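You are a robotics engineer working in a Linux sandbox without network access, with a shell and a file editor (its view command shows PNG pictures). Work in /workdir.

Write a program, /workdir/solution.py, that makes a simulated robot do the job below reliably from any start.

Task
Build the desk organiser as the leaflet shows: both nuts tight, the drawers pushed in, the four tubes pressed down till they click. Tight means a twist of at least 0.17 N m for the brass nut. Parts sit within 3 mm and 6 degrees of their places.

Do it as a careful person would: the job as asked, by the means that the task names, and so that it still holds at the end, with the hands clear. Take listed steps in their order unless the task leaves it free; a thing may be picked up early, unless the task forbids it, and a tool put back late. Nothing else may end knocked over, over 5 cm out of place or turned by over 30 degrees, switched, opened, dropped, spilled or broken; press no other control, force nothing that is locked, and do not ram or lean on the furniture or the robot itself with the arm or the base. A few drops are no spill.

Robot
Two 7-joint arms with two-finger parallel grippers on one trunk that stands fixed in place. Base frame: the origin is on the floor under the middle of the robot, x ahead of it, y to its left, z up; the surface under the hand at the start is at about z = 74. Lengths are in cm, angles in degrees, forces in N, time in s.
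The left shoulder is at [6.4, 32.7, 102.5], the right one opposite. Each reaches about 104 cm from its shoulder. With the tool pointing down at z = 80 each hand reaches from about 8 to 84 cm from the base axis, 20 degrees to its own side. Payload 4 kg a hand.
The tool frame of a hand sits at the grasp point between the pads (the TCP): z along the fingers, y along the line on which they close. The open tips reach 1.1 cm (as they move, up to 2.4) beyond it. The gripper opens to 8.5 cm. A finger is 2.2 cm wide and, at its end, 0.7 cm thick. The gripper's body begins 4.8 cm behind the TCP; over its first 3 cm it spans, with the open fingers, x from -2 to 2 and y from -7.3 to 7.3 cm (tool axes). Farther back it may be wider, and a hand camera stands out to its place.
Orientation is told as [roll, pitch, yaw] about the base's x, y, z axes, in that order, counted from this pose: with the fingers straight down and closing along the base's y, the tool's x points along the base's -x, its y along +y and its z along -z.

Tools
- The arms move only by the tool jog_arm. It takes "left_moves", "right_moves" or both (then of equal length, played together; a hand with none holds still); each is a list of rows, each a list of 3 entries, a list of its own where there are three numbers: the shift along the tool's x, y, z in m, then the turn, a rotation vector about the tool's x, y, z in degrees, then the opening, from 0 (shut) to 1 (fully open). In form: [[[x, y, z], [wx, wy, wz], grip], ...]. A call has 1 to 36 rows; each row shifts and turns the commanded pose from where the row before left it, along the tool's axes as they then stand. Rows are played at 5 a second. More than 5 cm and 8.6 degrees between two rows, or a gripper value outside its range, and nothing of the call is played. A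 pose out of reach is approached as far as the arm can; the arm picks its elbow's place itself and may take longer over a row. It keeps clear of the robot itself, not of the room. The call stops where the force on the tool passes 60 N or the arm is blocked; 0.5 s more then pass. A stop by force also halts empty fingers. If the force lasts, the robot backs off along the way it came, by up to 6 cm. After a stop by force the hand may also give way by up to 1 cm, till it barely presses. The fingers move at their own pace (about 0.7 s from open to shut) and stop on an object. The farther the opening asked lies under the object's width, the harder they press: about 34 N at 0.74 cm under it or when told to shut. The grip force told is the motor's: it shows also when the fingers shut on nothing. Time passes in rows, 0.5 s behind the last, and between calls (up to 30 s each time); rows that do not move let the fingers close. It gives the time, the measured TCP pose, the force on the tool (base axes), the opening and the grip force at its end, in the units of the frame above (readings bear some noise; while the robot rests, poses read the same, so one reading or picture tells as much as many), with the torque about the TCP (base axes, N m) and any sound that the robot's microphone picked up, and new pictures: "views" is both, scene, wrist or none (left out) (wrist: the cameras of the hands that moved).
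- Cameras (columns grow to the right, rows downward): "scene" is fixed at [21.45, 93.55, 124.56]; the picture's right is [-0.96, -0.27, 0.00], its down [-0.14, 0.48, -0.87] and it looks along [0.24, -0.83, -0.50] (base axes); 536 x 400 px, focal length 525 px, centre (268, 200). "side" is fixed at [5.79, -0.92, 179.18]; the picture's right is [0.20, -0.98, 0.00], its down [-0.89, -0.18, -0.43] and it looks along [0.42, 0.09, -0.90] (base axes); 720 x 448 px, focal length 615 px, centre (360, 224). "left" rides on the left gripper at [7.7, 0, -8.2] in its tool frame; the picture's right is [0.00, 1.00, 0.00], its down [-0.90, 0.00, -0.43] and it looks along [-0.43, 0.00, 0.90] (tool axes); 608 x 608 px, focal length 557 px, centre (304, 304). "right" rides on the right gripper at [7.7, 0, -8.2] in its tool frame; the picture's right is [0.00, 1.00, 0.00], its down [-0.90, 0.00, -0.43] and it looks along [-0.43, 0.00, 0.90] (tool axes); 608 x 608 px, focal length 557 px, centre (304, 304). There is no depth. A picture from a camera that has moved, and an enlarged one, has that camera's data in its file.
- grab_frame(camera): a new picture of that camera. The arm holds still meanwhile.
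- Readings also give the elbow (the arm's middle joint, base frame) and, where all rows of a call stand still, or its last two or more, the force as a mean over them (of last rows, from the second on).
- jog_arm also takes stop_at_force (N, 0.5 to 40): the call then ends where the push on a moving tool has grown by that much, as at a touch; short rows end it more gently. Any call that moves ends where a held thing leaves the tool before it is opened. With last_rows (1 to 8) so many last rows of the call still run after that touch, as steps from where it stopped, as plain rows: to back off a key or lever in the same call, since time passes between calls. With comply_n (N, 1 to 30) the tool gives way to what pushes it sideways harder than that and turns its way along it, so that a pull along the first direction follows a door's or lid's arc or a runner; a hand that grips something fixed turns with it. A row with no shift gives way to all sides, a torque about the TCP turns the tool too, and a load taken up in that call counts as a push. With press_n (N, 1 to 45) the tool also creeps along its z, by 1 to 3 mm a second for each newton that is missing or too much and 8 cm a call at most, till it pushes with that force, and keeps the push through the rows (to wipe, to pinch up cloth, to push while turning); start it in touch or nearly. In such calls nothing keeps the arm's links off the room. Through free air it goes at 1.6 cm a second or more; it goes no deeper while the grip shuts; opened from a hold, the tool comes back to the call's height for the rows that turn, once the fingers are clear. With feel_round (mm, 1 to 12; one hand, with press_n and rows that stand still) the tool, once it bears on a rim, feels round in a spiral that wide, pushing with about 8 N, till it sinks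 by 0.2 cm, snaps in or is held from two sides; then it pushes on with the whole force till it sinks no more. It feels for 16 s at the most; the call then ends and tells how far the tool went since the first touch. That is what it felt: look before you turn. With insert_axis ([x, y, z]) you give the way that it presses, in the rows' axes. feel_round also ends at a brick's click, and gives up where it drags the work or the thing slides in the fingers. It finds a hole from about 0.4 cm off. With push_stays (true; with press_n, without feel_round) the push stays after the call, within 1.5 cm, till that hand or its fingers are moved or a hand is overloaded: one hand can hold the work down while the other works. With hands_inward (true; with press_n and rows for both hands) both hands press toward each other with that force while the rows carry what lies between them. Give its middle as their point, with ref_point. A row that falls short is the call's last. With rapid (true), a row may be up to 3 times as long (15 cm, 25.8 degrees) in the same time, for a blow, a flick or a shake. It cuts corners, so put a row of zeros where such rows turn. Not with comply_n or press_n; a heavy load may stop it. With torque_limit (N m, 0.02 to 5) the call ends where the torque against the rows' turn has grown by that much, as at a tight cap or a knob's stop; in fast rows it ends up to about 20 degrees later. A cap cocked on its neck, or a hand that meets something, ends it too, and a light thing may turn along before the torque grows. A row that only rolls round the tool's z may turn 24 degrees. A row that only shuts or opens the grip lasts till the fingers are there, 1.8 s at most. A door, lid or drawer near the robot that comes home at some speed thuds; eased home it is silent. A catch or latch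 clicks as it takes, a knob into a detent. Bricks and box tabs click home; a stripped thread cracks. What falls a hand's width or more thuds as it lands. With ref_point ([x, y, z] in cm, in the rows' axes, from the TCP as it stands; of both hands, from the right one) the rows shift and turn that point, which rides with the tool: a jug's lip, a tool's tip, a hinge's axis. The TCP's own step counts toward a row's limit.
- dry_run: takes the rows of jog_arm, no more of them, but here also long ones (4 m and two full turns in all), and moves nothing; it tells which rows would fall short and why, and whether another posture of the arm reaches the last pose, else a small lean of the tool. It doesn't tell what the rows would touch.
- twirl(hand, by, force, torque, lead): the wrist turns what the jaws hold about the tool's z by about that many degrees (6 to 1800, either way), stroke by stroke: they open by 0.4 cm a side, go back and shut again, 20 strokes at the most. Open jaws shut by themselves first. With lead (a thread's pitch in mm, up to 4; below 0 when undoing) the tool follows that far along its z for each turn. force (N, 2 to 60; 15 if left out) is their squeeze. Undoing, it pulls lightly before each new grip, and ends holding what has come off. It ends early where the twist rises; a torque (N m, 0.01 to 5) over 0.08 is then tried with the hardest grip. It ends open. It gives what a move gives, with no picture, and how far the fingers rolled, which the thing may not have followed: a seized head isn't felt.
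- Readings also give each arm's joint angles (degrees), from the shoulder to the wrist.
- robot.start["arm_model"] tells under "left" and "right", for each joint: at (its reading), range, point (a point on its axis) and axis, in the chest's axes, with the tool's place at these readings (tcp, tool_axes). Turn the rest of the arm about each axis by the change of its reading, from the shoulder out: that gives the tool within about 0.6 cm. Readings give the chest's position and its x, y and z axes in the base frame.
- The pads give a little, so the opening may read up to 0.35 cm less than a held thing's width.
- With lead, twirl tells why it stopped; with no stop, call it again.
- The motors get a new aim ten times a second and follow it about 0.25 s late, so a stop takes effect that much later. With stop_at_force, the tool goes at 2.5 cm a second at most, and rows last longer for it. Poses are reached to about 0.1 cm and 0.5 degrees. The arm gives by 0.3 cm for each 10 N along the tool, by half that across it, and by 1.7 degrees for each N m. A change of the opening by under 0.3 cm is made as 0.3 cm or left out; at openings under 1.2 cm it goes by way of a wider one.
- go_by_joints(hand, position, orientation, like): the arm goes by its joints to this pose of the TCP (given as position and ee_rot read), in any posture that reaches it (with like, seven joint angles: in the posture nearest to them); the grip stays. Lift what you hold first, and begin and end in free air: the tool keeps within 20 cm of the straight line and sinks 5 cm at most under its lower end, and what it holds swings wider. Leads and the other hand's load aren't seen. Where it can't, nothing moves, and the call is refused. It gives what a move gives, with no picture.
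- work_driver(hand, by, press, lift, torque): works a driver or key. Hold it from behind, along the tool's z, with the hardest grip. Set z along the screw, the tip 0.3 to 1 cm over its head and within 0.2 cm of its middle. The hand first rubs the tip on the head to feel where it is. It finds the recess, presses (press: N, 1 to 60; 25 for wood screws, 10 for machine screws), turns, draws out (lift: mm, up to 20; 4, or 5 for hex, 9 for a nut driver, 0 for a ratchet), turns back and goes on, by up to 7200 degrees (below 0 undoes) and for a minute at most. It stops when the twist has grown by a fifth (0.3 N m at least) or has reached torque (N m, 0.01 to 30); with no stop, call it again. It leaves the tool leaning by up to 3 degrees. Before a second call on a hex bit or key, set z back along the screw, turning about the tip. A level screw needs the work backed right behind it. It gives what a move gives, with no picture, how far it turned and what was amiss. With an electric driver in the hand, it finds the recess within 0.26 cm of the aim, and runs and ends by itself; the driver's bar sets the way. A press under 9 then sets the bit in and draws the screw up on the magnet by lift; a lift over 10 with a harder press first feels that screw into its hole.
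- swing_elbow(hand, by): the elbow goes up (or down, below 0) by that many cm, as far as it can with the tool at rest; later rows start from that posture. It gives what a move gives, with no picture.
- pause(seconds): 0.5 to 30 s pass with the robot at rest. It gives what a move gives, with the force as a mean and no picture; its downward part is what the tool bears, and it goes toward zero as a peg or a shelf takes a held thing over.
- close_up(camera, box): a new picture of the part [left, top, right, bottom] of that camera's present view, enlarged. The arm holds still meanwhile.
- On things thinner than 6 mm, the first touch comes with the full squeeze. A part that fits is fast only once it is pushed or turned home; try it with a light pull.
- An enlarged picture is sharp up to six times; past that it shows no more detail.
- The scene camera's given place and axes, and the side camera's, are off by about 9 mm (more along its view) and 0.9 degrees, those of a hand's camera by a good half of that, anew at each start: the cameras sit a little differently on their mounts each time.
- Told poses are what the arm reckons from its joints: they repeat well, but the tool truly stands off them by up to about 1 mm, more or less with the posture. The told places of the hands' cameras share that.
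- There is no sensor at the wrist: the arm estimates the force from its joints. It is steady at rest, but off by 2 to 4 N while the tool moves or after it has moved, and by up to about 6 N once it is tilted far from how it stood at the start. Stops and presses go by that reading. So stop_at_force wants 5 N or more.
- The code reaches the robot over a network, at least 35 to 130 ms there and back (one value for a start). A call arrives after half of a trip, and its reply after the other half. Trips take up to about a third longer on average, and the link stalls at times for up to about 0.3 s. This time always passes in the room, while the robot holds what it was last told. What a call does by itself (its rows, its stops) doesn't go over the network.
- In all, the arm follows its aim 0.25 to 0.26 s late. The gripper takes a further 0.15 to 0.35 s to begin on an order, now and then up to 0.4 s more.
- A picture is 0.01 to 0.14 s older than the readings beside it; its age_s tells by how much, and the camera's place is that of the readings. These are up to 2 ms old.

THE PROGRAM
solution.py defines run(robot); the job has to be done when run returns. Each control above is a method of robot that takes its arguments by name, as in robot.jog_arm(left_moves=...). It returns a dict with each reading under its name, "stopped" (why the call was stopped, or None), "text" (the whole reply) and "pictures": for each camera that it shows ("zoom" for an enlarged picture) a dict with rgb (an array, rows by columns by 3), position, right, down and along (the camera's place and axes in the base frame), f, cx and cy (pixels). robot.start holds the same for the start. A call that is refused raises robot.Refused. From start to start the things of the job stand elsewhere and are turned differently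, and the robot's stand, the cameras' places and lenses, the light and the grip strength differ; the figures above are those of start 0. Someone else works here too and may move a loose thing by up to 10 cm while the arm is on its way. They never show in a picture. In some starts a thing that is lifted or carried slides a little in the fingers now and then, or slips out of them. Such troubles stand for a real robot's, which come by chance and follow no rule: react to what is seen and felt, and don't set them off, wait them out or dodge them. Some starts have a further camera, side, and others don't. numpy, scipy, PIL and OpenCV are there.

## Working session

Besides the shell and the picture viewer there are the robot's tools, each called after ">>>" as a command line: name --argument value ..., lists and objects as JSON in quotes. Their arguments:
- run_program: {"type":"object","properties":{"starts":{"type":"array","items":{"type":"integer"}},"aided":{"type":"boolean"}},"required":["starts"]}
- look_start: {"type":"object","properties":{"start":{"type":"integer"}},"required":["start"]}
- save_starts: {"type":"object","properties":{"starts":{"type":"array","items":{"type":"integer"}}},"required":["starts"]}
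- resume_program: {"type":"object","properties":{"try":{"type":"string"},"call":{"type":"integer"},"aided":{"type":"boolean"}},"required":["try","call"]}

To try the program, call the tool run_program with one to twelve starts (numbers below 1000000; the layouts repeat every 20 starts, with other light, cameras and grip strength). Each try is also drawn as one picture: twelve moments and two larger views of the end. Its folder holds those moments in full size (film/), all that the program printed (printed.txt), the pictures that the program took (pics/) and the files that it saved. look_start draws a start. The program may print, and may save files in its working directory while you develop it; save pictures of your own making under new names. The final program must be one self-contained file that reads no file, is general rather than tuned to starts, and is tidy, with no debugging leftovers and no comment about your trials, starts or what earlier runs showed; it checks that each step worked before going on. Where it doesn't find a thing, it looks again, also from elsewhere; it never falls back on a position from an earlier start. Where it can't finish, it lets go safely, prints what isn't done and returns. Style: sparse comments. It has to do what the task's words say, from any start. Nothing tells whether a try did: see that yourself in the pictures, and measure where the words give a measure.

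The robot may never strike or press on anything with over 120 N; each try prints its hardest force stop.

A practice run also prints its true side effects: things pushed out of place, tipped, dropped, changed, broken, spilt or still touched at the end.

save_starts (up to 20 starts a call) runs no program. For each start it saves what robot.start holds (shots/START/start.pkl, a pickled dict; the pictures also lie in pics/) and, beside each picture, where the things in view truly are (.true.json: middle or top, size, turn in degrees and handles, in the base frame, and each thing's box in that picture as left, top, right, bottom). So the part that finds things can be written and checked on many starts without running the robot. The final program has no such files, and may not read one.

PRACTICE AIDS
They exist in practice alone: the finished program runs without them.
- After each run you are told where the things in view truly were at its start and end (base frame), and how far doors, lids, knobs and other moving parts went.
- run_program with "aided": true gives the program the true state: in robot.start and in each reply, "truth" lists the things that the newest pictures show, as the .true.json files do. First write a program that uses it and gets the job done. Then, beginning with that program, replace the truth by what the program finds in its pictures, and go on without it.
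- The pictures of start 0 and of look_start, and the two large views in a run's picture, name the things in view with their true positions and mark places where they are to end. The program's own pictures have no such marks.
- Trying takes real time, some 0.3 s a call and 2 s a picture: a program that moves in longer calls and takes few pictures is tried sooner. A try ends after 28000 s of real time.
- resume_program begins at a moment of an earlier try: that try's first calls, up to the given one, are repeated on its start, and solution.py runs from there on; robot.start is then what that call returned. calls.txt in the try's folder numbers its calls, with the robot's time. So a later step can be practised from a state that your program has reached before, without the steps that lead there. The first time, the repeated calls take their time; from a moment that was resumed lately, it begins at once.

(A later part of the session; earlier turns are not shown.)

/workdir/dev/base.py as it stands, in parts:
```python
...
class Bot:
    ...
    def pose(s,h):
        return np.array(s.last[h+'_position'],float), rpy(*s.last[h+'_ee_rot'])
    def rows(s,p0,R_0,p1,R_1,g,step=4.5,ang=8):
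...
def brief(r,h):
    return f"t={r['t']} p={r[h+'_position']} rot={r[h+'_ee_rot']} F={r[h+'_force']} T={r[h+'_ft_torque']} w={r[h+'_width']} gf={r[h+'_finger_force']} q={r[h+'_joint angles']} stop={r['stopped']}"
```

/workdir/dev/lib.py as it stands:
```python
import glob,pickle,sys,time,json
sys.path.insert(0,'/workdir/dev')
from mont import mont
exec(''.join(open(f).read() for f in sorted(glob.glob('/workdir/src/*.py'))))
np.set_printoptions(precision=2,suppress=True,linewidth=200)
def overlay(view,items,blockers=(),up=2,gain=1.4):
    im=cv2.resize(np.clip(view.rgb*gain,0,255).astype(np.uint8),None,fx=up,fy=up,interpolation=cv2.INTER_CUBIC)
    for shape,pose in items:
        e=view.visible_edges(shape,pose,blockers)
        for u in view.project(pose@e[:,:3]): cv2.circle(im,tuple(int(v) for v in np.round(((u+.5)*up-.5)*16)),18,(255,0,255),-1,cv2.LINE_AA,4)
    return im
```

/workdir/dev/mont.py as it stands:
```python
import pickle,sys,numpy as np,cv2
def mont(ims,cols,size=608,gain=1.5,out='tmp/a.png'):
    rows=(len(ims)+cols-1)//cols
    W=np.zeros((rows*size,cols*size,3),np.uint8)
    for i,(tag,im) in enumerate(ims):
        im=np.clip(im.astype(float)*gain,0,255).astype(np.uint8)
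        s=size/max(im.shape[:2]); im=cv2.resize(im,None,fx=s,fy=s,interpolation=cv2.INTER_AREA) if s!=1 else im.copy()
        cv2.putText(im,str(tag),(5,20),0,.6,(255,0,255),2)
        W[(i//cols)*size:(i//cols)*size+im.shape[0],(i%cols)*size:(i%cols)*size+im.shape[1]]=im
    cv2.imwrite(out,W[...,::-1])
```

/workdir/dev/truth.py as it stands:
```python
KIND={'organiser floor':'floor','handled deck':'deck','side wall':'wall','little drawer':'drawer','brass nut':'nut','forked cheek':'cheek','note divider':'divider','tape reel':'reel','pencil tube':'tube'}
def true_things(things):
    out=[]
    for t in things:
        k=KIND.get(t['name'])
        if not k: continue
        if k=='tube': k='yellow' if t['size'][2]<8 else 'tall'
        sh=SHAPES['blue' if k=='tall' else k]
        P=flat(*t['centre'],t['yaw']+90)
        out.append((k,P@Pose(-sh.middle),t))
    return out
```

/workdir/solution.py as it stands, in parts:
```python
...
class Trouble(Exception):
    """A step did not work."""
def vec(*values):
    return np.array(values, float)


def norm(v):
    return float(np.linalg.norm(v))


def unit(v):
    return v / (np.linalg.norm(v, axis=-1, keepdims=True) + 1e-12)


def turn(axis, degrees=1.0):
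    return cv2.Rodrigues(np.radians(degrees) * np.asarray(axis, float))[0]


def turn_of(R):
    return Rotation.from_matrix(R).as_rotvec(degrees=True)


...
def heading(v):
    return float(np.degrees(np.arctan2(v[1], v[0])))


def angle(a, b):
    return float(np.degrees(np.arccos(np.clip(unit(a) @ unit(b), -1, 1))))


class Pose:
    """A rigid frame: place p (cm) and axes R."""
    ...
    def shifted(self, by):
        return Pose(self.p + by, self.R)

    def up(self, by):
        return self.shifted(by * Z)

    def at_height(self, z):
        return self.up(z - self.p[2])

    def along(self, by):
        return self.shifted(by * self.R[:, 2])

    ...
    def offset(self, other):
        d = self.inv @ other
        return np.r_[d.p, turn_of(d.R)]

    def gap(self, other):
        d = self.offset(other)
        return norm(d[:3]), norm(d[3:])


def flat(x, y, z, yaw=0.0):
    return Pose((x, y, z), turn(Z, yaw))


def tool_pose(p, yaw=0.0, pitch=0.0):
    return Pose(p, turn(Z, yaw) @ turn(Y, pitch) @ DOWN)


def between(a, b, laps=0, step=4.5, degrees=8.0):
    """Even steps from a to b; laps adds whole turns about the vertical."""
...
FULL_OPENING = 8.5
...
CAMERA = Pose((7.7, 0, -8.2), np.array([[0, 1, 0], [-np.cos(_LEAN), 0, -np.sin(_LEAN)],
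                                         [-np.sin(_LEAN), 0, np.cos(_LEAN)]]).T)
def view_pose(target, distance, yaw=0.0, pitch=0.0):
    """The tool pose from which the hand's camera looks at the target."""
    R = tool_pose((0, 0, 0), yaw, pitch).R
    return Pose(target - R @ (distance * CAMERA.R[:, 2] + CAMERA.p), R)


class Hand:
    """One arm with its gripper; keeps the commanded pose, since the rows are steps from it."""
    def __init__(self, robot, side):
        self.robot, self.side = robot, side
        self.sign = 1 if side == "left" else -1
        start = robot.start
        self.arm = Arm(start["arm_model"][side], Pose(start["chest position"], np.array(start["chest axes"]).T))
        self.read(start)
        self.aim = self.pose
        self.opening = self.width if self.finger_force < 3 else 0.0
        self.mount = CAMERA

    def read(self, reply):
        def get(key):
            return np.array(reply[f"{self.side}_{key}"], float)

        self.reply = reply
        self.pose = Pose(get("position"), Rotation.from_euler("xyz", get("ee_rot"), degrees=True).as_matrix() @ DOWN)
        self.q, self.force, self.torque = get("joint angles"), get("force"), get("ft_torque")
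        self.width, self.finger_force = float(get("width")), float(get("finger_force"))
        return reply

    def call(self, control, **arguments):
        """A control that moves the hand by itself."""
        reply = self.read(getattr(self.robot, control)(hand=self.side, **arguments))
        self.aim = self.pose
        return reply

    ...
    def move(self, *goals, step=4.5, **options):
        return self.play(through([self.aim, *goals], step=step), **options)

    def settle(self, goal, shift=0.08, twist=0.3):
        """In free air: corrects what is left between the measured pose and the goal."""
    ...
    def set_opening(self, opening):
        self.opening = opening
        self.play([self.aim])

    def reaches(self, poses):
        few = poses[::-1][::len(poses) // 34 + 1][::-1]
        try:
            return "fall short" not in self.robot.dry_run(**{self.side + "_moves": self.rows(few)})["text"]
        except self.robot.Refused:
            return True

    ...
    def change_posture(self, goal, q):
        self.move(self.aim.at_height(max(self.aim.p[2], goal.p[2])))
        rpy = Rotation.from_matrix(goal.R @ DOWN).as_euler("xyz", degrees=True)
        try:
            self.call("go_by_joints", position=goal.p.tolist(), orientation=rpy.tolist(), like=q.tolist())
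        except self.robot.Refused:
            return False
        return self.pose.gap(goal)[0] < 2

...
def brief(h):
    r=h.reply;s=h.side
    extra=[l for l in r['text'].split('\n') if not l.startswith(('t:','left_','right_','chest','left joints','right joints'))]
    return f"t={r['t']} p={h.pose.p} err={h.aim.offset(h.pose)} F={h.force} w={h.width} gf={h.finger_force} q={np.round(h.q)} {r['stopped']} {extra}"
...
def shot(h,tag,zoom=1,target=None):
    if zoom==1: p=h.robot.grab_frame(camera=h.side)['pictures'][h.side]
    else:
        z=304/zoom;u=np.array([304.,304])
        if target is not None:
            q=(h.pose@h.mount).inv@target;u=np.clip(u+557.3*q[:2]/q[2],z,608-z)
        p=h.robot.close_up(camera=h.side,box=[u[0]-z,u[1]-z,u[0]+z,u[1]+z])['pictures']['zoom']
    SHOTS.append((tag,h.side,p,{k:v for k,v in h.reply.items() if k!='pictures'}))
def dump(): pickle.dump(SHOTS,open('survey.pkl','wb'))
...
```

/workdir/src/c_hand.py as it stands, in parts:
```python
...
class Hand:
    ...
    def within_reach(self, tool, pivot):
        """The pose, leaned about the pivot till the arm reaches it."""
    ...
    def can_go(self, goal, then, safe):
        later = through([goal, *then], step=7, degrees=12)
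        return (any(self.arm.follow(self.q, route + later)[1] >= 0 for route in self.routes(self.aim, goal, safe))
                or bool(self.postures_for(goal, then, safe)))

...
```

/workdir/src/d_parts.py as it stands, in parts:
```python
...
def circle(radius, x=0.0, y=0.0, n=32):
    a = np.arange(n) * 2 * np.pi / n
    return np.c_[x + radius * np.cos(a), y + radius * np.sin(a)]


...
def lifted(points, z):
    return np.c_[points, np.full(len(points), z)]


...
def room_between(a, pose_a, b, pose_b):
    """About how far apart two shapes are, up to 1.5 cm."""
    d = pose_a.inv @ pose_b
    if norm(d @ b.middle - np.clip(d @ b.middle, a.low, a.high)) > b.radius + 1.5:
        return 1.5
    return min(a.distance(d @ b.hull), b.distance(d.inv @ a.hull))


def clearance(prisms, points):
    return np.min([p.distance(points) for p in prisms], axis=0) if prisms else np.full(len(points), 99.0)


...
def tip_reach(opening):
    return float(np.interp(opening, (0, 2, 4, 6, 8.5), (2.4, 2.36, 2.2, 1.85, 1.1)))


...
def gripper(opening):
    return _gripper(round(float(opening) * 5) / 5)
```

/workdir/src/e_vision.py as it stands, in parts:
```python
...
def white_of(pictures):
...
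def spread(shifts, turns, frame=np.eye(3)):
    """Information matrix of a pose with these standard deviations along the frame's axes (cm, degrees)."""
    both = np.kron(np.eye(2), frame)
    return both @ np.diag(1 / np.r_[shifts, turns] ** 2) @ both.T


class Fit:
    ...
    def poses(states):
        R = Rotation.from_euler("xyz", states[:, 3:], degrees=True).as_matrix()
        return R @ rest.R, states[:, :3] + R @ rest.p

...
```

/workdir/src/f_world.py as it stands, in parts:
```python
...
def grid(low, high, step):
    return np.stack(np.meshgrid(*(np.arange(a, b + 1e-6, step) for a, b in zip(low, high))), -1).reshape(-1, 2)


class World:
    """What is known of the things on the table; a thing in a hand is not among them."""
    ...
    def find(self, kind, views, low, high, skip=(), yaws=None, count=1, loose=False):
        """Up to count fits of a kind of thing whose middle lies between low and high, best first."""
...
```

```bash
cd /workdir; cat > src/g_grasps.py <<'E'


class Grasp:
    """A way to hold a part: the tips end depth beyond the point, and the pads' middle lies aside of it."""

    def __init__(self, point, closing, approach, depth, width, spare, cost=0.0, fine=True, aside=0.0):
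        R = np.array([np.cross(closing, approach), closing, approach]).T
        self.point = np.array(point, float)
        self.tool = Pose(self.point + R @ vec(aside, 0, depth - tip_reach(width)), R)
        self.width, self.opening, self.cost, self.fine = width, min(width + spare, FULL_OPENING), cost, fine


def leaning(point, closing, approach, leans, depth, width, spare, cost=0.0, fine=True, aside=0.0):
    """Grasps that lean about the closing line, each with the camera on either side."""
    return [Grasp(point, way * closing, turn(closing, lean) @ approach, depth, width, spare, cost, fine, way * aside)
            for lean in leans for way in (1, -1)]


def by_edges(point, closing, width, aside=0.0):
    return [g for face in (Y, -Y) for g in leaning(point, closing, face, (0, 20, -20), 0.24, width, 1.4, 1, False, aside)]


@functools.lru_cache(maxsize=None)
def grasps(kind):
    few, many = (0, 15, -15, 30, -30), (0, 15, -15, 30, -30, 42, -42)
    if kind == "wall":
        found = (leaning((0, 0, 2.4), Y, -Z, many, 0.8, 0.6, 1.8) + leaning((3.2, 0, 2.4), Y, -Z, (20, 35, 50), 0.6, 0.6, 1.8, 2)
                 + by_edges((0, 0, 2.1), Z, 4.2) + by_edges((-2.8, 0, 2.1), Z, 5.8))
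    elif kind == "cheek":
        found = (leaning((0, 0, 2.2), Y, -Z, many, 0.7, 0.6, 1.0) + leaning((0, 0, 3.4), Y, -Z, few, 0.3, 0.6, 1.0, 3)
                 + leaning((1.0, 0, 3.0), Y, -Z, (20, 35, 50), 0.7, 0.6, 1.0, 1.5) + by_edges((0, 0, 1.3), X, 4.2))
    elif kind == "divider":
        found = (leaning((0, 0, 5.4), Y, -Z, many, 0.7, 0.6, 1.8) + leaning((2.8, 0, 5.4), Y, -Z, (20, 35, 50), 0.6, 0.6, 1.8, 2)
                 + by_edges((-3.2, 0, 3.75), Z, 7.5, 0.5))
    elif kind == "deck":
        found = leaning((0, 0, 5.6), Y, -Z, few, 0.7, 0.6, 2.4)
    elif kind == "drawer":
        found = [g for side in (1, -1) for g in leaning((-2.4, 4.33 * side, 2.5), Y, -Z, (0, -15), 0.7, 0.4, 1.6)
                 + leaning((-4.29, 2.3 * side, 2.5), X, -Z, (0,), 0.7, 0.44, 1.6, 0.5)]
    elif kind == "reel":
        found = (leaning((0, 0, 0), X, -Z, (0, 12, -12), 0.7, 4.8, 1.4) + leaning((0, 0, 1.6), Y, -Z, (0,), 0.25, 1.9, 1.2, 2)
                 + leaning((0, 0, 0), X, -Z, (30, 45, 60), 0.4, 4.8, 1.4, 1, False))
    elif kind == "nut":
        found = (leaning((0, 0, 0.9), Y, -Z, (0,), 0.4, 2.45, 1.3) + leaning((0, 0, 0.9), Y, -Z, (15,), 0.3, 2.45, 1.3, 0, False)
                 + leaning((0, 0, 0.9), Y, -Z, (35, 45, 55), 0.25, 2.45, 1.3, 0, False, -0.3)
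                 + leaning((0, 0, 0.9), Y, -Z, (127, 135), 0.15, 2.45, 1.3, 0, False, 0.72))
    else:
        length = TUBE_LENGTHS[kind]
        found = (leaning((0, 0, length - 1.8), Y, -Z, (0, 15, 28), 0.9, 2.95, 1.0)
                 + leaning((0, 0, 1.3), Y, -Z, (90, 105), 0.9, 2.95, 1.6, 0, False)
                 + leaning((0, 0, 1.3), Y, -Z, (90,), 0.35, 2.95, 0.8, 1, False))
    return [g for g in found if room_between(gripper(g.opening), g.tool, SHAPES[kind], Pose()) > 0.1]


@functools.lru_cache(maxsize=None)
def likenesses(kind):
    """The turns that leave a part as it is."""
    half = Pose(R=turn(Z, 180))
    if kind in ROUND:
        spins = [Pose(R=turn(ROUND[kind], a)) for a in range(0, 360, 15)]
        return spins + [half @ s for s in spins] if kind == "reel" else spins
    if kind == "wall":
        over = Pose(WALL_HEIGHT * Z, turn(Y, 180))
        return [Pose(), half, over, half @ over]
    return [Pose(), half] if kind in ("cheek", "divider") else [Pose()]


def squared_up(kind, pose):
    """The same pose of a round part, spun so that a level grasp is among its likenesses."""
    if kind not in ROUND:
        return pose
    axis, level = pose.R @ ROUND[kind], np.cross(Z, pose.R @ ROUND[kind])
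    if norm(level) < 0.15:
        return pose
    mine = pose.R @ (X if kind == "reel" else Y)
    return Pose(pose.p, turn(axis, np.degrees(np.arctan2(np.cross(mine, level) @ axis, mine @ level))) @ pose.R)


class Stance:
    """A hand at a part that lies, or is to lie, at a pose."""

    def __init__(self, hand, grasp, pose, cost):
        self.hand, self.grasp, self.pose, self.cost = hand, grasp, pose, cost
        self.tool = pose @ grasp.tool
        self.hover = self.tool.along(-HOVER)


HOVER = 6.5


class Planner:
    """Finds stances that the arms reach and that keep the grippers off everything else."""

    def __init__(self, world, hands):
        self.world, self.hands = world, hands

    def stances(self, kind, poses, hand, grasp, skip, most=1):
        options = [p @ like for p in poses for like in likenesses(kind)]
        options = sorted(((hand.strain(p @ grasp.tool), i) for i, p in enumerate(options)), key=lambda o: o[0]), options
        found = []
        for strain, i in options[0]:
            if strain == np.inf or (len(found) >= most and strain + grasp.cost > found[most - 1].cost):
                break
            stance = Stance(hand, grasp, options[1][i], strain + grasp.cost)
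            if hand.strain(stance.hover) == np.inf:
                continue
            room = self.room(stance, skip)
            if room > 0.1:
                stance.cost += 3 * max(0.55 - room, 0) / 0.45
                found = sorted(found + [stance], key=lambda s: s.cost)
        return found[:most]

    def room(self, stance, skip):
        grasp, tool = stance.grasp, stance.tool
        room = self.world.room(gripper(grasp.opening), tool, skip)
        for shape, pose in ((gripper(grasp.width), tool), (gripper(grasp.opening), tool.along(-2)),
                            (gripper(grasp.opening), stance.hover), (gripper(grasp.opening), stance.hover.up(4))):
            if room > 0.1:
                room = min(room, self.world.room(shape, pose, skip))
        return room

    def picks(self, thing):
        pose = squared_up(thing.kind, thing.pose)
        return [s for hand in self.hands for grasp in grasps(thing.kind)
                for s in self.stances(thing.kind, [pose], hand, grasp, [thing], 3)]

    def direct(self, thing, picks, goals, fine=True):
        """Pairs of stances in which one hand takes the thing to one of the goals, best first."""
        pairs, places = [], {}
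        for pick in sorted(picks, key=lambda s: s.cost):
            key = pick.hand, pick.grasp
            if (pick.grasp.fine or not fine) and not (len(pairs) > 5 and pick.cost > pairs[5][0]):
                if key not in places:
                    places[key] = self.stances(thing.kind, goals, *key, [thing], 3)
                pairs += [(pick.cost + place.cost + pick.tool.gap(place.tool)[1] / 150, pick, place) for place in places[key]]
                pairs.sort(key=lambda p: p[0])
        return [p[1:] for p in pairs]

    def meetings(self, kind, pick, spot):
        """Stances of both hands in which the other hand takes the part over in a fine grasp, best first."""
        giver, taker = pick.hand, next(h for h in self.hands if h is not pick.hand)
        a, found = pick.grasp.tool, []
        for grasp, like in itertools.product([g for g in grasps(kind) if g.fine], likenesses(kind)):
            b = like @ grasp.tool
            down, across = unit(a.R[:, 2] + b.R[:, 2]), unit(a.R[:, 2] - b.R[:, 2])
            if not 50 < angle(a.R[:, 2], b.R[:, 2]) < 125:
                continue
            for yaw, lean in itertools.product((0, 25, -25), (0, -20)):
                R = (turn(Z, yaw) @ turn(Y, lean) @ np.array([-Z, -giver.sign * Y, -giver.sign * X]).T
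                     @ np.array([down, across, np.cross(down, across)]))
                pose = Pose(spot - R @ SHAPES[kind].middle, R)
                cost = giver.strain(pose @ a) + taker.strain(pose @ b) + grasp.cost + abs(yaw) / 100
                if cost < np.inf:
                    found.append((cost, Stance(giver, pick.grasp, pose, 0), Stance(taker, grasp, pose @ like, 0)))
        for _, give, take in sorted(found, key=lambda f: f[0]):
            if all(room_between(gripper(p), give.tool.along(-i), gripper(q), take.tool.along(-j)) > 0.35
                   for p, i, q, j in ((give.grasp.width, 0, take.grasp.opening, 0), (give.grasp.opening, 0, take.grasp.width, 0),
                                      (give.grasp.width, 0, take.grasp.opening, 3), (give.grasp.opening, 3, take.grasp.width, 0))):
                yield give, take
E
cat > src/h_builder.py <<'E'


class Job:
    def __init__(self, name, kind, x, y, z):
        self.name, self.kind, self.seat, self.thing, self.done = name, kind, flat(x, y, z), None, False


def leaflet_jobs():
    return ([Job(f"{side} wall", "wall", 0, y, FLOOR_TOP) for side, y in (("right", -10), ("middle", 0), ("left", 10))]
            + [Job("deck", "deck", 0, 0, FLOOR_TOP + WALL_HEIGHT)]
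            + [Job(f"{side} nut", "nut", *rod, DECK_TOP) for side, rod in zip(("left", "right"), RODS)]
            + [Job(f"{side} drawer", "drawer", -0.42, y, FLOOR_TOP) for side, y in (("left", 5), ("right", -5))]
            + [Job(f"{colour} tube", colour, *hole, DECK_TOP) for colour, hole in TUBE_HOLES.items()]
            + [Job(f"{side} cheek", "cheek", 0, y, DECK_TOP) for side, y in (("inner", -2.8), ("outer", -5.6))]
            + [Job("divider", "divider", 0, -8.2, DECK_TOP), Job("reel", "reel", 0, -4.2, DECK_TOP + 3.1)])


KIT = {"divider": 1, "reel": 1, "wall": 3, "cheek": 2, "drawer": 2, "blue": 1, "pink": 1, "green": 1, "yellow": 1, "nut": 2}


class Eyes:
    """Moving about over the table, and keeping the world up to date."""

    def __init__(self, robot):
        self.robot, self.world = robot, World()
        self.hands = self.left, self.right = Hand(robot, "left"), Hand(robot, "right")
        self.floor = self.deck = self.spare = None

    def other(self, hand):
        return self.right if hand is self.left else self.left

    def headroom(self, hand, start, goal):
        """The TCP's height at which the hand and its load pass over what stands between the two poses."""
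        points = gripper(hand.width).corners
        if hand.load:
            points = np.vstack([points, hand.held @ hand.load.shape.corners])
        path = [start] + between(start, goal, step=3)
        drop = max(-(points @ p.R[2]).min() for p in path)
        reach = max(7.0, np.hypot(*points[points[:, 2] > -4, :2].T).max() + 3)
        tops = [t.top for t in self.world.things if t.kind != "leaflet"
                and min(norm((p.p - t.middle)[:2]) for p in path) < t.shape.radius + reach]
        return max(tops + [self.world.table]) + drop + 2.0

    def go(self, hand, goal, then=(), alone=True):
        if alone:
            self.park(self.other(hand))
        hand.go(goal, then, self.headroom(hand, hand.aim, goal))

    def park(self, hand):
        spot = vec(30, 46 * hand.sign, 106)
        if norm(hand.aim.p - spot) > 3:
            upright = turn(np.cross(hand.aim.R[:, 2], -Z), np.degrees(1)) @ hand.aim.R
            level = tool_pose(spot, heading(-upright[:, 0]))
            try:
                self.go(hand, level, alone=False)
            except Trouble:
                self.go(hand, tool_pose(spot), alone=False)

    def look_at(self, hand, target, distance, yaw=0.0, pitch=0.0):
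        self.go(hand, hand.within_reach(view_pose(target, distance, yaw, pitch), target))
        return hand.look()

    def carried(self, hand):
        return [(hand.load.shape, hand.pose @ hand.held, 0.12)] if hand.load else []

    def survey(self):
        world = self.world
        for hand in self.hands:
            hand.set_opening(FULL_OPENING)
            hand.move(hand.aim.at_height(max(hand.aim.p[2], 104)))
        for kind in ("floor", "deck"):
            world.things += []
        self.find_floor_and_deck()
        flats = [self.floor, self.deck]
        views = []
        for hand in self.hands:
            middle = (self.floor.middle + self.deck.middle) / 2 + vec(0, 3 * hand.sign, -3.5)
            mine = []
            for yaw, pitch in ((0, -8), (-65, 0), (-20, 25), (55, 0), (25, -15), (-40, 10), (80, 10)):
                mine.append(self.look_at(hand, middle, 36, yaw * hand.sign, pitch))
                if len(mine) >= 4:
                    hand.mount, poses, agreed = calibrate(hand.mount, mine, flats)
                    if agreed >= 4:
                        break
            else:
                raise Trouble(f"the {hand.side} camera's pictures do not agree")
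            hand.white = white_of([v.rgb for v in mine])
            for thing, pose in zip(flats, poses):
                thing.pose = pose
            world.table = (poses[0].p[2] + poses[1].p[2]) / 2
            views += self.look_over(hand)
        self.spare = self.deck.pose.p
        world.add("leaflet", flat(*(self.floor.pose.p + 11 * X)))
        self.stock(views)

    def find_floor_and_deck(self):
        for hand, target in ((self.left, (50, 2)), (self.right, (48, -14)), (self.left, (48, 20)), (self.right, (62, 0))):
            view = self.look_at(hand, vec(*target, self.world.table), 52, 0, 5)
            for kind in ("deck", "floor"):
                if not self.world.all(kind):
                    fits = self.world.find(kind, [view], (20, -45), (85, 45), yaws=(-45, 45), loose=True)
                    if fits and fits[0].quality > 0.62 and fits[0].count > 250:
                        self.world.add(kind, flat(*fits[0].pose.p[:2], self.world.table, fits[0].pose.yaw))
            if self.world.all("floor") and self.world.all("deck"):
                self.floor, self.deck = self.world.all("floor") + self.world.all("deck")
                return
        raise Trouble("the floor and the deck were not found")

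    def look_over(self, hand):
        """Pictures of the table on the hand's side of the floor."""
        base = vec(*self.floor.pose.p[:2], self.world.table + 2)
        spots = ((-8, 28, 44, 0, 10), (-5, 31, 34, -50, 5)) if hand is self.left else ((-7, -31, 44, 0, 10), (4, -33, 44, 45, 5))
        return [self.look_at(hand, base + vec(x, y, 0), *rest) for x, y, *rest in spots]

    def stock(self, views):
        """Enters the boards and the loose parts that the pictures show."""
        middle = self.floor.pose.p[:2]
        for kind, count in {"board": 2, **KIT}.items():
            missing = count - len(self.world.all(kind)) - sum(bool(h.load) and h.load.kind == kind for h in self.hands)
            if missing > 0:
                yaws = (-30, 30) if kind == "board" else None
                for fit in self.world.find(kind, views, middle - (30, 52), middle + (26, 48), yaws=yaws, count=missing):
                    self.world.add(kind, flat(*fit.pose.p[:2], self.world.table, fit.pose.yaw) if kind == "board" else fit.pose)

    def seek(self, kind, near=None):
        """Looks for a loose part: round where it was last, then over the whole table."""
        base = self.floor.pose.p
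        spots = ([] if near is None else [(near, 30)]) + [(base + vec(x, y, 0), 42) for x, y in
                                                          ((-8, 0), (-7, 29), (-8, -30), (8, -36), (8, 10), (-12, -44))]
        for spot, distance in spots:
            spot = vec(*spot[:2], self.world.table + 1)
            hand = self.left if spot[1] > base[1] else self.right
            hand.set_opening(FULL_OPENING)
            views = [self.look_at(hand, spot, distance, yaw * hand.sign, 15) for yaw in (10, -50)]
            for fit in self.world.find(kind, views, spot[:2] - distance / 2, spot[:2] + distance / 2, loose=True):
                return self.world.add(kind, fit.pose)
        raise Trouble(f"no loose {kind} is to be seen")

    def fix_base(self, view, extra=()):
        """Finds the organiser again in a picture, by its floor or, once that is on, its deck."""
        base = self.deck if self.deck.seat else self.floor
        fit = self.world.fit(base.kind, base.pose, [view], [base], extra, slack=0.3)
        if fit.quality < 0.6 or fit.count < 60:
            raise Lost("the organiser is not where it was")
        self.move_base(fit.pose @ base.seat.inv if base.seat else fit.pose)

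    def move_base(self, pose):
        self.floor.pose = pose
        for thing in self.world.things:
            if thing.seat:
                thing.pose = pose @ thing.seat


class Lost(Trouble):
    """The organiser has moved."""


class Builder(Eyes):
    def __init__(self, robot):
        super().__init__(robot)
        self.planner = Planner(self.world, self.hands)
        self.jobs = leaflet_jobs()

    def build(self):
        self.survey()
        for job in self.jobs:
            self.install(job)

    def install(self, job):
        for attempt in range(4):
            try:
                hand, place = self.fetch(job)
                self.build_in(hand, place, job)
                job.done = True
                return
            except Trouble as trouble:
                print(f"{job.name}: {trouble}")
                for hand in self.hands:
                    if hand.load:
                        raise
        raise Trouble(f"the {job.name} could not be fitted")

    def goals(self, job):
        seat = self.floor.pose @ job.seat
        return [seat @ Pose(-DRAWER_OUT * X)] if job.kind == "drawer" else [seat]

    def path_of(self, job, place):
        """The poses that the tool passes while it builds the part in."""
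        if job.kind == "drawer":
            start = place.tool.shifted(-6 * place.pose.R[:, 0])
            return [start.up(3), start, place.tool, place.hover]
        return [place.tool.up(HOVER), place.tool, place.hover]

    def fetch(self, job):
        """Gets a part for the job into a hand, in a grasp that it can be built in with."""
        for _ in range(4):
            loose = [t for t in self.world.all(job.kind) if not t.seat] or [self.seek(job.kind)]
            thing = min(loose, key=lambda t: norm(t.middle - self.floor.pose.p) + t.pose.tilt)
            picks = self.planner.picks(thing)
            for pick, place in self.planner.direct(thing, picks, self.goals(job))[:8]:
                later = [pick.tool, pick.tool.up(HOVER), *self.path_of(job, place)]
                if pick.hand.can_go(pick.hover, later, 92):
                    self.pick(thing, pick, later)
                    return pick.hand, place
            if job.kind in ("nut", "reel"):
                self.relay(job, thing, picks)
            else:
                return self.hand_over(job, thing, picks)
        raise Trouble(f"no way to hold the {job.name} was found")

    def hand_over(self, job, thing, picks):
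        spot = vec(np.clip(self.spare[0], 40, 50), np.clip(self.spare[1], -6, 6), self.world.table + 17)
        for pick in sorted(picks, key=lambda s: s.cost)[:6]:
            for give, take in itertools.islice(self.planner.meetings(job.kind, pick, spot), 8):
                for place in self.planner.stances(job.kind, self.goals(job), take.hand, take.grasp, [thing], 2):
                    first, second = [pick.tool, pick.tool.up(HOVER), give.tool, give.hover], [take.tool, *self.path_of(job, place)]
                    if pick.hand.can_go(pick.hover, first, 92) and take.hand.can_go(take.hover, second, 92):
                        self.pick(thing, pick, first)
                        self.pass_on(give, take, second)
                        return take.hand, place
        raise Trouble(f"no way to hold the {job.name} was found")

    def relay(self, job, thing, picks):
        """Sets a part down on the free table, nearer to upright, to take it anew."""
        rests = [r[0] for r in RESTS[job.kind] if not r[3]]
        for rest in sorted(rests, key=lambda r: r.tilt):
            goals = [flat(*spot, self.world.table, yaw) @ rest for spot in self.free_spots(thing)[:2]
                     for yaw in (range(0, 360, 45) if rest.tilt or job.kind == "reel" else (0,))]
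            for pick, place in self.planner.direct(thing, picks, goals, fine=False)[:8]:
                later = [pick.tool, pick.tool.up(HOVER), place.tool.up(HOVER), place.tool, place.hover]
                if pick.hand.can_go(pick.hover, later, 92):
                    self.pick(thing, pick, later)
                    return self.set_down(pick.hand, place)
        raise Trouble(f"no way to hold the {job.name} was found")

    def free_spots(self, thing):
        spots = sorted(grid((-3, -8), (3, 8), 2) + self.spare[:2], key=lambda s: norm(s - self.spare[:2]))
        points = circle(thing.shape.radius + 3, n=16)
        return [s for s in spots if all(clearance(t.shape.prisms, t.pose.inv @ lifted(points + s, self.world.table + 0.6)).min() > 1.5
                                        for t in self.world.things if t is not thing)]

    def confirm(self, thing, pose, views, extra=(), slack=2.0):
        fit = self.world.fit(thing.kind, pose, views, [thing], extra, slack=slack)
        if fit.quality < SEEN:
            self.world.things.remove(thing)
            middle = thing.middle[:2]
            for found in self.world.find(thing.kind, views[-1:], middle - 12, middle + 12):
                self.world.add(thing.kind, found.pose)
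            raise Trouble(f"the {thing.kind} is not where it was")
        thing.pose = fit.pose
        return fit.pose

    def pick(self, thing, stance, later):
        hand, grasp = stance.hand, stance.grasp
        hand.set_opening(grasp.opening)
        self.go(hand, stance.hover, later)
        views = [hand.look()]
        pose = self.confirm(thing, stance.pose, views)
        hand.move((pose @ grasp.tool).along(-3.0))
        views.append(hand.look())
        pose = self.confirm(thing, pose, views)
        self.grip(hand, thing, grasp, pose)
        hand.move(hand.aim.up(1.5), step=0.5)

    def grip(self, hand, thing, grasp, pose):
        tool = pose @ grasp.tool
        hand.move(tool.along(-2.6))
        if not hand.move(tool, step=0.5, stop_at_force=8) and hand.pose.gap(tool)[0] > 0.3:
            hand.move(tool.along(-HOVER))
            raise Trouble(f"the fingers met something on their way to the {thing.kind}")
        hand.set_opening(0)
        if abs(hand.width - grasp.width) > 0.35:
            hand.set_opening(grasp.opening)
            hand.move(tool.along(-HOVER))
            raise Trouble(f"the fingers missed the {thing.kind}")
        if thing in self.world.things:
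            self.world.things.remove(thing)
        held = hand.pose.inv @ pose
        centred = turn(np.cross(held.R @ grasp.tool.R[:, 1], Y), np.degrees(1))
        point = held @ grasp.point * (1, 0, 1)
        hand.load, hand.grasp, hand.held = thing, grasp, Pose(point - centred @ held.R @ grasp.point, centred @ held.R)

    def release(self, hand):
        thing = hand.load
        thing.pose = hand.pose @ hand.held
        self.world.things.append(thing)
        hand.load = None
        hand.set_opening(hand.grasp.opening)
        return thing

    def pass_on(self, give, take, later):
        giver, taker = give.hand, take.hand
        thing = giver.load
        self.go(giver, give.tool, [give.hover])
        self.feel_hold(giver, giver.look())
        taker.set_opening(take.grasp.opening)
        pose = giver.pose @ giver.held @ give.pose.inv @ take.pose
        self.go(taker, (pose @ take.grasp.tool).along(-HOVER - 4), later, alone=False)
        fingers = [(gripper(giver.width), giver.pose, 0.15)]
        views = []
        for back in (HOVER, 3.0):
            taker.move((pose @ take.grasp.tool).along(-back))
            views.append(taker.look())
            fit = self.world.fit(thing.kind, pose, views, extra=fingers, slack=2)
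            if fit.quality < 0.4:
                raise Trouble(f"the {thing.kind} is not seen in the other hand")
            pose = fit.pose
        self.grip(taker, thing, take.grasp, pose)
        giver.load = None
        giver.set_opening(give.grasp.opening)
        giver.move(giver.aim.along(-HOVER - 3))

    def feel_hold(self, hand, view):
        """Finds how the part sits in the fingers."""
        thing, pose = hand.load, view.tool @ hand.held
        pivot = Pose(hand.grasp.point)
        shift = np.eye(6)
        shift[:3, 3:] = -np.radians(np.cross(np.eye(3), pivot.p))
        prior = spread((0.15, 0.08, 0.08), (0.7, 2, 0.5), hand.held.R.T)
        if thing.kind in ROUND:
            prior[3:, 3:] += 10 * np.outer(ROUND[thing.kind], ROUND[thing.kind])
        fit = Fit(thing.shape, pose, [view], shift.T @ prior @ shift, reach=0.3)
        hand.held = view.tool.inv @ fit.pose
        return fit

    def set_down(self, hand, place):
        self.go(hand, place.tool.up(2), [place.tool, place.hover])
        self.feel_hold(hand, hand.look())
        low = min((hand.aim @ hand.held @ hand.load.shape.corners)[:, 2].min(),
                  (hand.aim @ gripper(hand.width).corners)[:, 2].min() - 0.05) - self.world.table
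        hand.move(hand.aim.up(0.6 - low))
        hand.move(hand.aim.up(-0.6), step=0.2, stop_at_force=6)
        self.release(hand)
        hand.move(hand.aim.along(-HOVER))

    def aim(self, hand, job, place, offset):
        """Looks at the organiser and the held part; gives the tool's pose with the part at its place."""
        like = self.goals(job)[0].inv @ place.pose
        like = min(likenesses(job.kind), key=lambda k: k.gap(like)[1])
        self.go(hand, (self.goals(job)[0] @ like @ hand.held.inv).shifted(self.floor.pose.R @ offset), self.path_of(job, place)[1:])
        view = hand.look()
        self.feel_hold(hand, view)
        self.fix_base(view, self.carried(hand))
        return self.goals(job)[0] @ like @ hand.held.inv

    def build_in(self, hand, place, job):
        if job.kind == "drawer":
            return self.slide_in(hand, place, job)
        entry = {"deck": 1.8, "nut": 0.9, "reel": 1.7}.get(job.kind, 0.8)
        goal = self.aim(hand, job, place, vec(4, 0, 6) if job.kind == "deck" else (entry + 1.2) * Z)
        hand.move(goal.up(entry + 1.2))
        hand.settle(goal.up(entry + 0.4))
        if job.kind == "nut":
            hand.move(goal.up(0.3), step=0.2, stop_at_force=6)
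            for _ in range(4):
                reply = hand.call("twirl", by=1080, force=20, torque=0.22, lead=0.8)
                hand.opening = hand.width
                if "twist" in reply["text"] or "torque" in reply["text"].replace("ft_torque", ""):
                    break
        elif job.kind in TUBE_LENGTHS:
            hand.move(goal.up(-1.2), step=0.15, stop_at_force=30)
        else:
            hand.move(goal.up(-0.3), step=0.2, stop_at_force=8)
        self.depth = (hand.pose.p - goal.p)[2]
        thing = self.release(hand)
        hand.move(hand.aim.along(-HOVER))
        self.check(hand, job, thing)

    def check(self, hand, job, thing):
        view = hand.look()
        thing.seat, job.thing = job.seat, thing
        thing.pose = self.floor.pose @ job.seat
        self.fix_base(view)
        fit = self.world.fit(thing.kind, thing.pose, [view], [thing], slack=2)
        return fit

    def slide_in(self, hand, place, job):
        goal = self.aim(hand, job, place, vec(-6.5, 0, 1.5))
        way = self.floor.pose.R[:, 0]
        out = 4.47 + 5.5 + 0.4 - DRAWER_OUT + job.seat.p[0]
        hand.move(goal.shifted(-out * way).up(1.0))
        hand.settle(goal.shifted(-out * way).up(0.12))
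        hand.move(goal.up(0.12), step=0.3, stop_at_force=8)
        thing = self.release(hand)
        hand.move(hand.aim.along(-HOVER))
        knob = self.floor.pose @ job.seat @ vec(-5.8, 0, 2.2)
        R = tool_pose(knob, self.floor.pose.yaw, -15).R
        home = Pose(knob - R @ vec(-1.1, 0, 1.7), R)
        start = home.shifted(-(DRAWER_OUT + 1.5) * way)
        hand.set_opening(0.6)
        self.go(hand, start, [home])
        hand.move(home.shifted(0.1 * way), step=0.3, stop_at_force=8)
        hand.move(hand.aim.shifted(-2 * way), hand.aim.shifted(-5 * way).up(7))
        self.check(hand, job, thing)


DRAWER_OUT = 4.6


def run(robot):
    Builder(robot).build()
E
cat > dev/trace.py <<'E'


# ---- dev only ----
import pickle, time, traceback, os
np.set_printoptions(precision=2, suppress=True, linewidth=200)
LOG = open('log.txt', 'w')
T0 = time.process_time()
NOW = {'t': 0, 'calls': 0, 'pic': 0}
def note(*a):
    print(f"[{NOW['t']:.0f} c{NOW['calls']} cpu{time.process_time()-T0:.0f}]", *a, file=LOG, flush=True)
def P(p): return f"{p.p} y{p.yaw:.1f} t{p.tilt:.1f}"
class Spy:
    def __init__(s, r): s.r = r; s.start = r.start; s.Refused = r.Refused
    def __getattr__(s, name):
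        def f(**k):
            NOW['calls'] += 1
            try: r = getattr(s.r, name)(**k)
            except s.r.Refused as e:
                note('REFUSED', name, e); raise
            NOW['t'] = r.get('t', NOW['t']) or NOW['t']
            side = k.get('hand') or ('left' if 'left_moves' in k else 'right')
            extra = [l for l in r['text'].split('\n') if l.strip() and not l.startswith(('t:', 'left_', 'right_', 'chest', 'left joints', 'right joints'))]
            opts = {a: b for a, b in k.items() if not a.endswith('_moves') and a not in ('like', 'position', 'orientation')}
            if name == 'grab_frame': pass
            elif name == 'dry_run':
                if 'fall short' in r['text']: note('    dry', side, r['text'][:150].replace('\n', ' '))
            else:
                n = len(k.get(side + '_moves', []))
                note('   ' + ('!' if opts or extra else ' '), name[:5], side[0], n, opts or '', np.array(r[side + '_position']), np.array(r[side + '_ee_rot']), 'F', np.array(r[side + '_force']), 'w', r[side + '_width'], r[side + '_finger_force'],
                     'q', np.round(r[side + '_joint angles']).astype(int) if name != 'jog_arm' or n > 8 else '', extra or '')
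            return r
        return f
VIEWS = []
_look = Hand.look
def look(self):
    v = _look(self); v.n = NOW['pic'] = len(VIEWS)
    VIEWS.append(dict(side=self.side, tool=(v.tool.p, v.tool.R), width=self.width, call=NOW['calls'], f=v.f, t=NOW['t']))
    cv2.imwrite(f'v{v.n:03d}.png', v.rgb[..., ::-1]); note('  look', v.n, self.side, P(v.tool))
    return v
Hand.look = look
KINDS = {id(s): k for k, s in SHAPES.items()}
FITS = []
def keep(fit, tag, before=None):
    FITS.append(dict(tag=tag, kind=KINDS[id(fit.shape)], pose=(fit.pose.p, fit.pose.R), views=[v.n for v in fit.views], cams=[(v.camera.p, v.camera.R) for v in fit.views], q=fit.quality,
                     blockers=[(KINDS[id(s)], p.p, p.R, m) for s, p, m in fit.blockers if id(s) in KINDS]))
    note('  FIT', len(FITS) - 1, tag, KINDS[id(fit.shape)], [v.n for v in fit.views], P(fit.pose), f'q{fit.quality:.2f} s{fit.support:.2f} c{fit.colour:.2f} n{fit.count}', '' if before is None else f'd{before.offset(fit.pose)}')
def wrapm(cls, name, after=None, before=None):
    if not hasattr(cls, name): return
    g = getattr(cls, name)
    def f(self, *a, **k):
        c = before(self, *a, **k) if before else None
        r = g(self, *a, **k)
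        if after: after(self, r, c, *a, **k)
        return r
    setattr(cls, name, f)
INFIND = [0]
def _b(s, *a, **k): INFIND[0] += 1
def _a(s, r, c, kind, *a, **k):
    INFIND[0] -= 1
    for f in r: keep(f, 'find')
    if not r: note('  find', kind, 'nothing')
wrapm(World, 'find', _a, _b)
wrapm(World, 'fit', lambda s, r, c, kind, pose, *a, **k: INFIND[0] or keep(r, 'fit', pose))
wrapm(Builder, 'feel_hold', lambda s, r, c, hand, view, *a, **k: (keep(r, 'held', view.tool @ c), note('     in tool', Pose(hand.held @ hand.grasp.point).p, turn_of(hand.held.R @ hand.grasp.tool.R))), lambda s, hand, *a, **k: hand.held)
wrapm(Builder, 'install', None, lambda s, job: note('=== JOB', job.name))
def S(s): return f"{s.hand.side} tool {s.tool.p} yaw {heading(-s.tool.R[:,0]):.0f} tilt {angle(s.tool.R[:,2],-Z):.0f} pt {s.grasp.point} w {s.grasp.width} cost {s.cost:.2f}"
wrapm(Builder, 'pick', None, lambda s, t, st, *a: note(' PICK', t.kind, S(st)))
wrapm(Builder, 'build_in', lambda s, *a: note(' depth', getattr(s, 'depth', None)), lambda s, h, st, *a: note(' PLACE', S(st)))
wrapm(Builder, 'set_down', None, lambda s, h, st=None, *a: note(' SETDOWN', st and S(st)))
wrapm(Builder, 'pass_on', None, lambda s, a, b, *c: note(' PASS', S(a), '->', S(b)))
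_cal = calibrate
def calibrate(m, v, t):
    r = _cal(m, v, t); note('CAL', CAMERA.offset(r[0]), [P(p) for p in r[1]], r[2]); return r
_print = print
def print(*a, **k):
    _print(*a, **k)
    if 'file' not in k: note('PRINT', *a)
_init = Builder.__init__
B = []
def init(self, robot):
    _init(self, robot); B.append(self)
Builder.__init__ = init
_run = run
def run(robot):
    try: (DEV if 'DEV' in globals() else _run)(Spy(robot))
    except Exception:
        note(traceback.format_exc()); _print(traceback.format_exc()[-300:])
    finally:
        note('END'); pickle.dump(dict(views=VIEWS, fits=FITS, mounts={h.side: (h.mount.p, h.mount.R, h.white) for h in B[0].hands}), open('trace.pkl', 'wb'))
E
cat > dev/make.sh <<'E'
#!/bin/bash
# make.sh [final | extra dev files]
cd /workdir
if [ "$1" = final ]; then cat src/*.py > solution.py; else cat src/*.py dev/trace.py "$@" > solution.py; fi
python -m py_compile solution.py
E
chmod +x dev/make.sh; dev/make.sh
cat > tmp/t2.py <<'E'
exec(open('dev/lib.py').read());exec(open('dev/truth.py').read())
class R: start=pickle.load(open('shots/0/start.pkl','rb'))
for k in SHAPES:
    if k not in('floor','board','leaflet'): t=time.time();print(k,len(grasps(k)),end=', ')
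b=Builder(R);w=b.world
for k,P,t in true_things(json.load(open('shots/0/pics/000_side.true.json'))['things']):
    if t['tilt']==0: w.add('blue' if k=='tall' else k,P)
w.add('yellow',flat(51,-32.4,75.5,-31)@Pose(R=turn(Y,90)))
w.add('board',flat(50.12,39.2,74,-5.3));w.add('board',flat(48.1,-16.95,74,2.2))
b.floor,b.deck=w.all('floor')[0],w.all('deck')[0];b.spare=b.deck.pose.p;w.add('leaflet',flat(*(b.floor.pose.p+11*X)))
def S(s): return f"{s.hand.side} tool {s.tool.p} yaw {heading(-s.tool.R[:,0]):.0f} tilt {angle(s.tool.R[:,2],-Z):.0f} pt {s.grasp.point} w {s.grasp.width} cost {s.cost:.2f}"
def pick(thing,st,later): print('  pick',S(st));w.things.remove(thing);b.cur=thing
b.pick=pick;b.pass_on=lambda a,c,l:print('  pass',S(a),S(c))
print()
for job in b.jobs:
    if not [t for t in w.all(job.kind) if not t.seat]: continue
    t=time.time();h,pl=b.fetch(job);print(job.name,S(pl),round(time.time()-t,1))
    b.cur.seat=job.seat;b.cur.pose=b.floor.pose@job.seat;w.things.append(b.cur)
E
python tmp/t2.py
```

```text
deck 10, wall 44, cheek 42, divider 22, reel 14, nut 14, drawer 12, green 12, yellow 12, blue 12, pink 12, 
  pick left tool [57.09 37.84 79.23] yaw -5 tilt 15 pt [0.  0.  2.4] w 0.6 cost 1.02
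right wall left tool [56.04  1.   79.11] yaw -0 tilt 15 pt [0.  0.  2.4] w 0.6 cost 0.50 0.9
  pick left tool [57.9  42.3  79.29] yaw -5 tilt 0 pt [0.  0.  2.4] w 0.6 cost 0.00
middle wall left tool [56.45 11.   79.16] yaw -0 tilt 0 pt [0.  0.  2.4] w 0.6 cost 0.00 0.5
  pick left tool [57.99 46.84 79.23] yaw -5 tilt 15 pt [0.  0.  2.4] w 0.6 cost 0.27
left wall left tool [56.04 21.   79.11] yaw -0 tilt 15 pt [0.  0.  2.4] w 0.6 cost 0.50 0.4
  pick left tool [40.   11.   81.24] yaw -0 tilt 0 pt [0.  0.  5.6] w 0.6 cost 0.00
deck left tool [56.45 11.   86.66] yaw -0 tilt 0 pt [0.  0.  5.6] w 0.6 cost 0.00 0.2
  pick left tool [39.2  38.5  78.12] yaw 5 tilt 0 pt [0.  0.  0.9] w 2.45 cost 0.12
left nut left tool [58.45 22.9  83.1 ] yaw -0 tilt 0 pt [0.  0.  0.9] w 2.45 cost 0.00 1.4
  pick left tool [40.9  50.7  78.12] yaw -7 tilt 0 pt [0.  0.  0.9] w 2.45 cost 0.00
right nut left tool [58.45 -0.9  83.1 ] yaw -0 tilt 0 pt [0.  0.  0.9] w 2.45 cost 0.01 1.5
  pick left tool [41.51 -6.73 79.41] yaw 2 tilt 0 pt [-2.4   4.33  2.5 ] w 0.4 cost 0.07
left drawer left tool [49.03 20.33 79.37] yaw -0 tilt 0 pt [-2.4   4.33  2.5 ] w 0.4 cost 0.00 0.8
  pick right tool [ 41.81 -27.59  79.41] yaw 81 tilt 0 pt [-2.4  -4.33  2.5 ] w 0.4 cost 0.38
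right drawer right tool [49.03  1.67 79.37] yaw -0 tilt 0 pt [-2.4  -4.33  2.5 ] w 0.4 cost 0.02 0.4
  pick right tool [ 52.11 -33.07  76.88] yaw -31 tilt 0 pt [0.  0.  1.3] w 2.95 cost 0.06
  pass right tool [39.07  4.42 91.51] yaw 56 tilt 32 pt [0.  0.  1.3] w 2.95 cost 0.00 left tool [41.07  7.79 93.01] yaw 45 tilt 32 pt [0.  0.  4.2] w 2.95 cost 0.00
yellow tube left tool [53.1 18.7 85.7] yaw -0 tilt 28 pt [0.  0.  4.2] w 2.95 cost 0.92 0.5
  pick left tool [58.   -8.1  83.88] yaw 17 tilt 0 pt [0.  0.  7.2] w 2.95 cost 0.10
blue tube left tool [59.15 14.   88.86] yaw 45 tilt 0 pt [0.  0.  7.2] w 2.95 cost 0.13 1.2
  pick left tool [46.5  43.4  80.79] yaw -5 tilt 0 pt [0.  0.  3.4] w 0.6 cost 3.00
inner cheek left tool [56.45  8.2  85.76] yaw -0 tilt 0 pt [0.  0.  3.4] w 0.6 cost 5.90 0.7
  pick left tool [46.9  47.8  79.19] yaw -5 tilt 0 pt [0.  0.  2.2] w 0.6 cost 0.00
outer cheek left tool [56.45  5.4  84.16] yaw -0 tilt 0 pt [0.  0.  2.2] w 0.6 cost 1.33 1.1
  pick left tool [56.9  31.3  82.34] yaw -5 tilt 0 pt [0.  0.  5.4] w 0.6 cost 0.00
divider left tool [56.45  2.8  87.36] yaw -0 tilt 0 pt [0.  0.  5.4] w 0.6 cost 1.00 0.9
  pick left tool [44.7  34.5  78.26] yaw 85 tilt 0 pt [0. 0. 0.] w 4.8 cost 0.41
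reel left tool [56.45  6.8  84.73] yaw 90 tilt 0 pt [0. 0. 0.] w 4.8 cost 1.81 2.3
```

>>> run_program --starts '[0]'

```text
start 0: the program ran to its end; ended at 229 s after 127 calls; force stops 0; side effects: og deck is still touched; picture: runs/006_start0/film.png
truly, at the start (base frame, cm): organiser floor middle [55.6, 11.0, 77.6], turned -90.0 degrees; handled deck middle [40.0, 11.0, 77.9], turned -90.0 degrees; side wall middle [58.4, 46.8, 77.4], turned -95.0 degrees; side wall middle [57.9, 42.3, 77.4], turned -95.0 degrees; side wall middle [57.5, 37.8, 77.4], turned -95.0 degrees; little drawer middle [43.4, -11.0, 77.2], turned -88.0 degrees; little drawer middle [37.8, -25.2, 77.2], turned -9.0 degrees; forked cheek middle [46.9, 47.8, 77.1], turned -95.0 degrees; forked cheek middle [46.5, 43.4, 77.1], turned -95.0 degrees; tape reel middle [44.7, 34.5, 76.9], turned -95.0 degrees; note divider middle [56.9, 31.3, 78.6], turned -95.0 degrees; brass nut middle [40.9, 50.7, 76.0], turned -67.0 degrees; brass nut middle [39.2, 38.5, 76.0], turned -10.0 degrees; pencil tube middle [58.5, -19.3, 79.4], turned 92.0 degrees; pencil tube middle [58.0, -8.1, 79.4], turned 92.0 degrees; pencil tube middle [53.6, -33.9, 75.5], turned 149.0 degrees
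truly, at the end (base frame, cm): organiser floor middle [55.6, 11.0, 77.6], turned -90.0 degrees; handled deck middle [60.6, 11.0, 89.4], turned -90.0 degrees; side wall middle [56.5, 21.0, 77.4], turned -90.0 degrees; side wall middle [56.5, 11.0, 77.4], turned -90.0 degrees; side wall middle [56.5, 1.0, 77.4], turned -90.0 degrees; little drawer middle [43.4, -11.0, 77.2], turned -88.0 degrees; little drawer middle [37.8, -25.2, 77.2], turned -9.0 degrees; forked cheek middle [46.9, 47.8, 77.1], turned -95.0 degrees; forked cheek middle [46.5, 43.3, 77.1], turned -95.0 degrees; tape reel middle [44.6, 34.5, 76.9], turned -95.0 degrees; note divider middle [56.9, 31.3, 78.6], turned -95.0 degrees; brass nut middle [40.9, 50.7, 76.0], turned -67.0 degrees; brass nut middle [39.2, 38.5, 76.0], turned -10.0 degrees; pencil tube middle [58.5, -19.3, 79.4], turned 92.0 degrees; pencil tube middle [58.0, -8.1, 79.4], turned 92.0 degrees; pencil tube middle [53.6, -33.9, 75.5], turned 149.0 degrees
deck: the organiser is not where it was
else (entry + 1.2) * Z)
  File "solution.py", line 1546, in aim
    self.fix_base(view, self.carried(hand))
    ~~~~~~~~~~~~~^^^^^^^^^^^^^^^^^^^^^^^^^^
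  File "solution.py", line 1347, in fix_base
    raise Lost("the organiser is not where it was")
<run_path>.Lost: the organiser is not where it was
```

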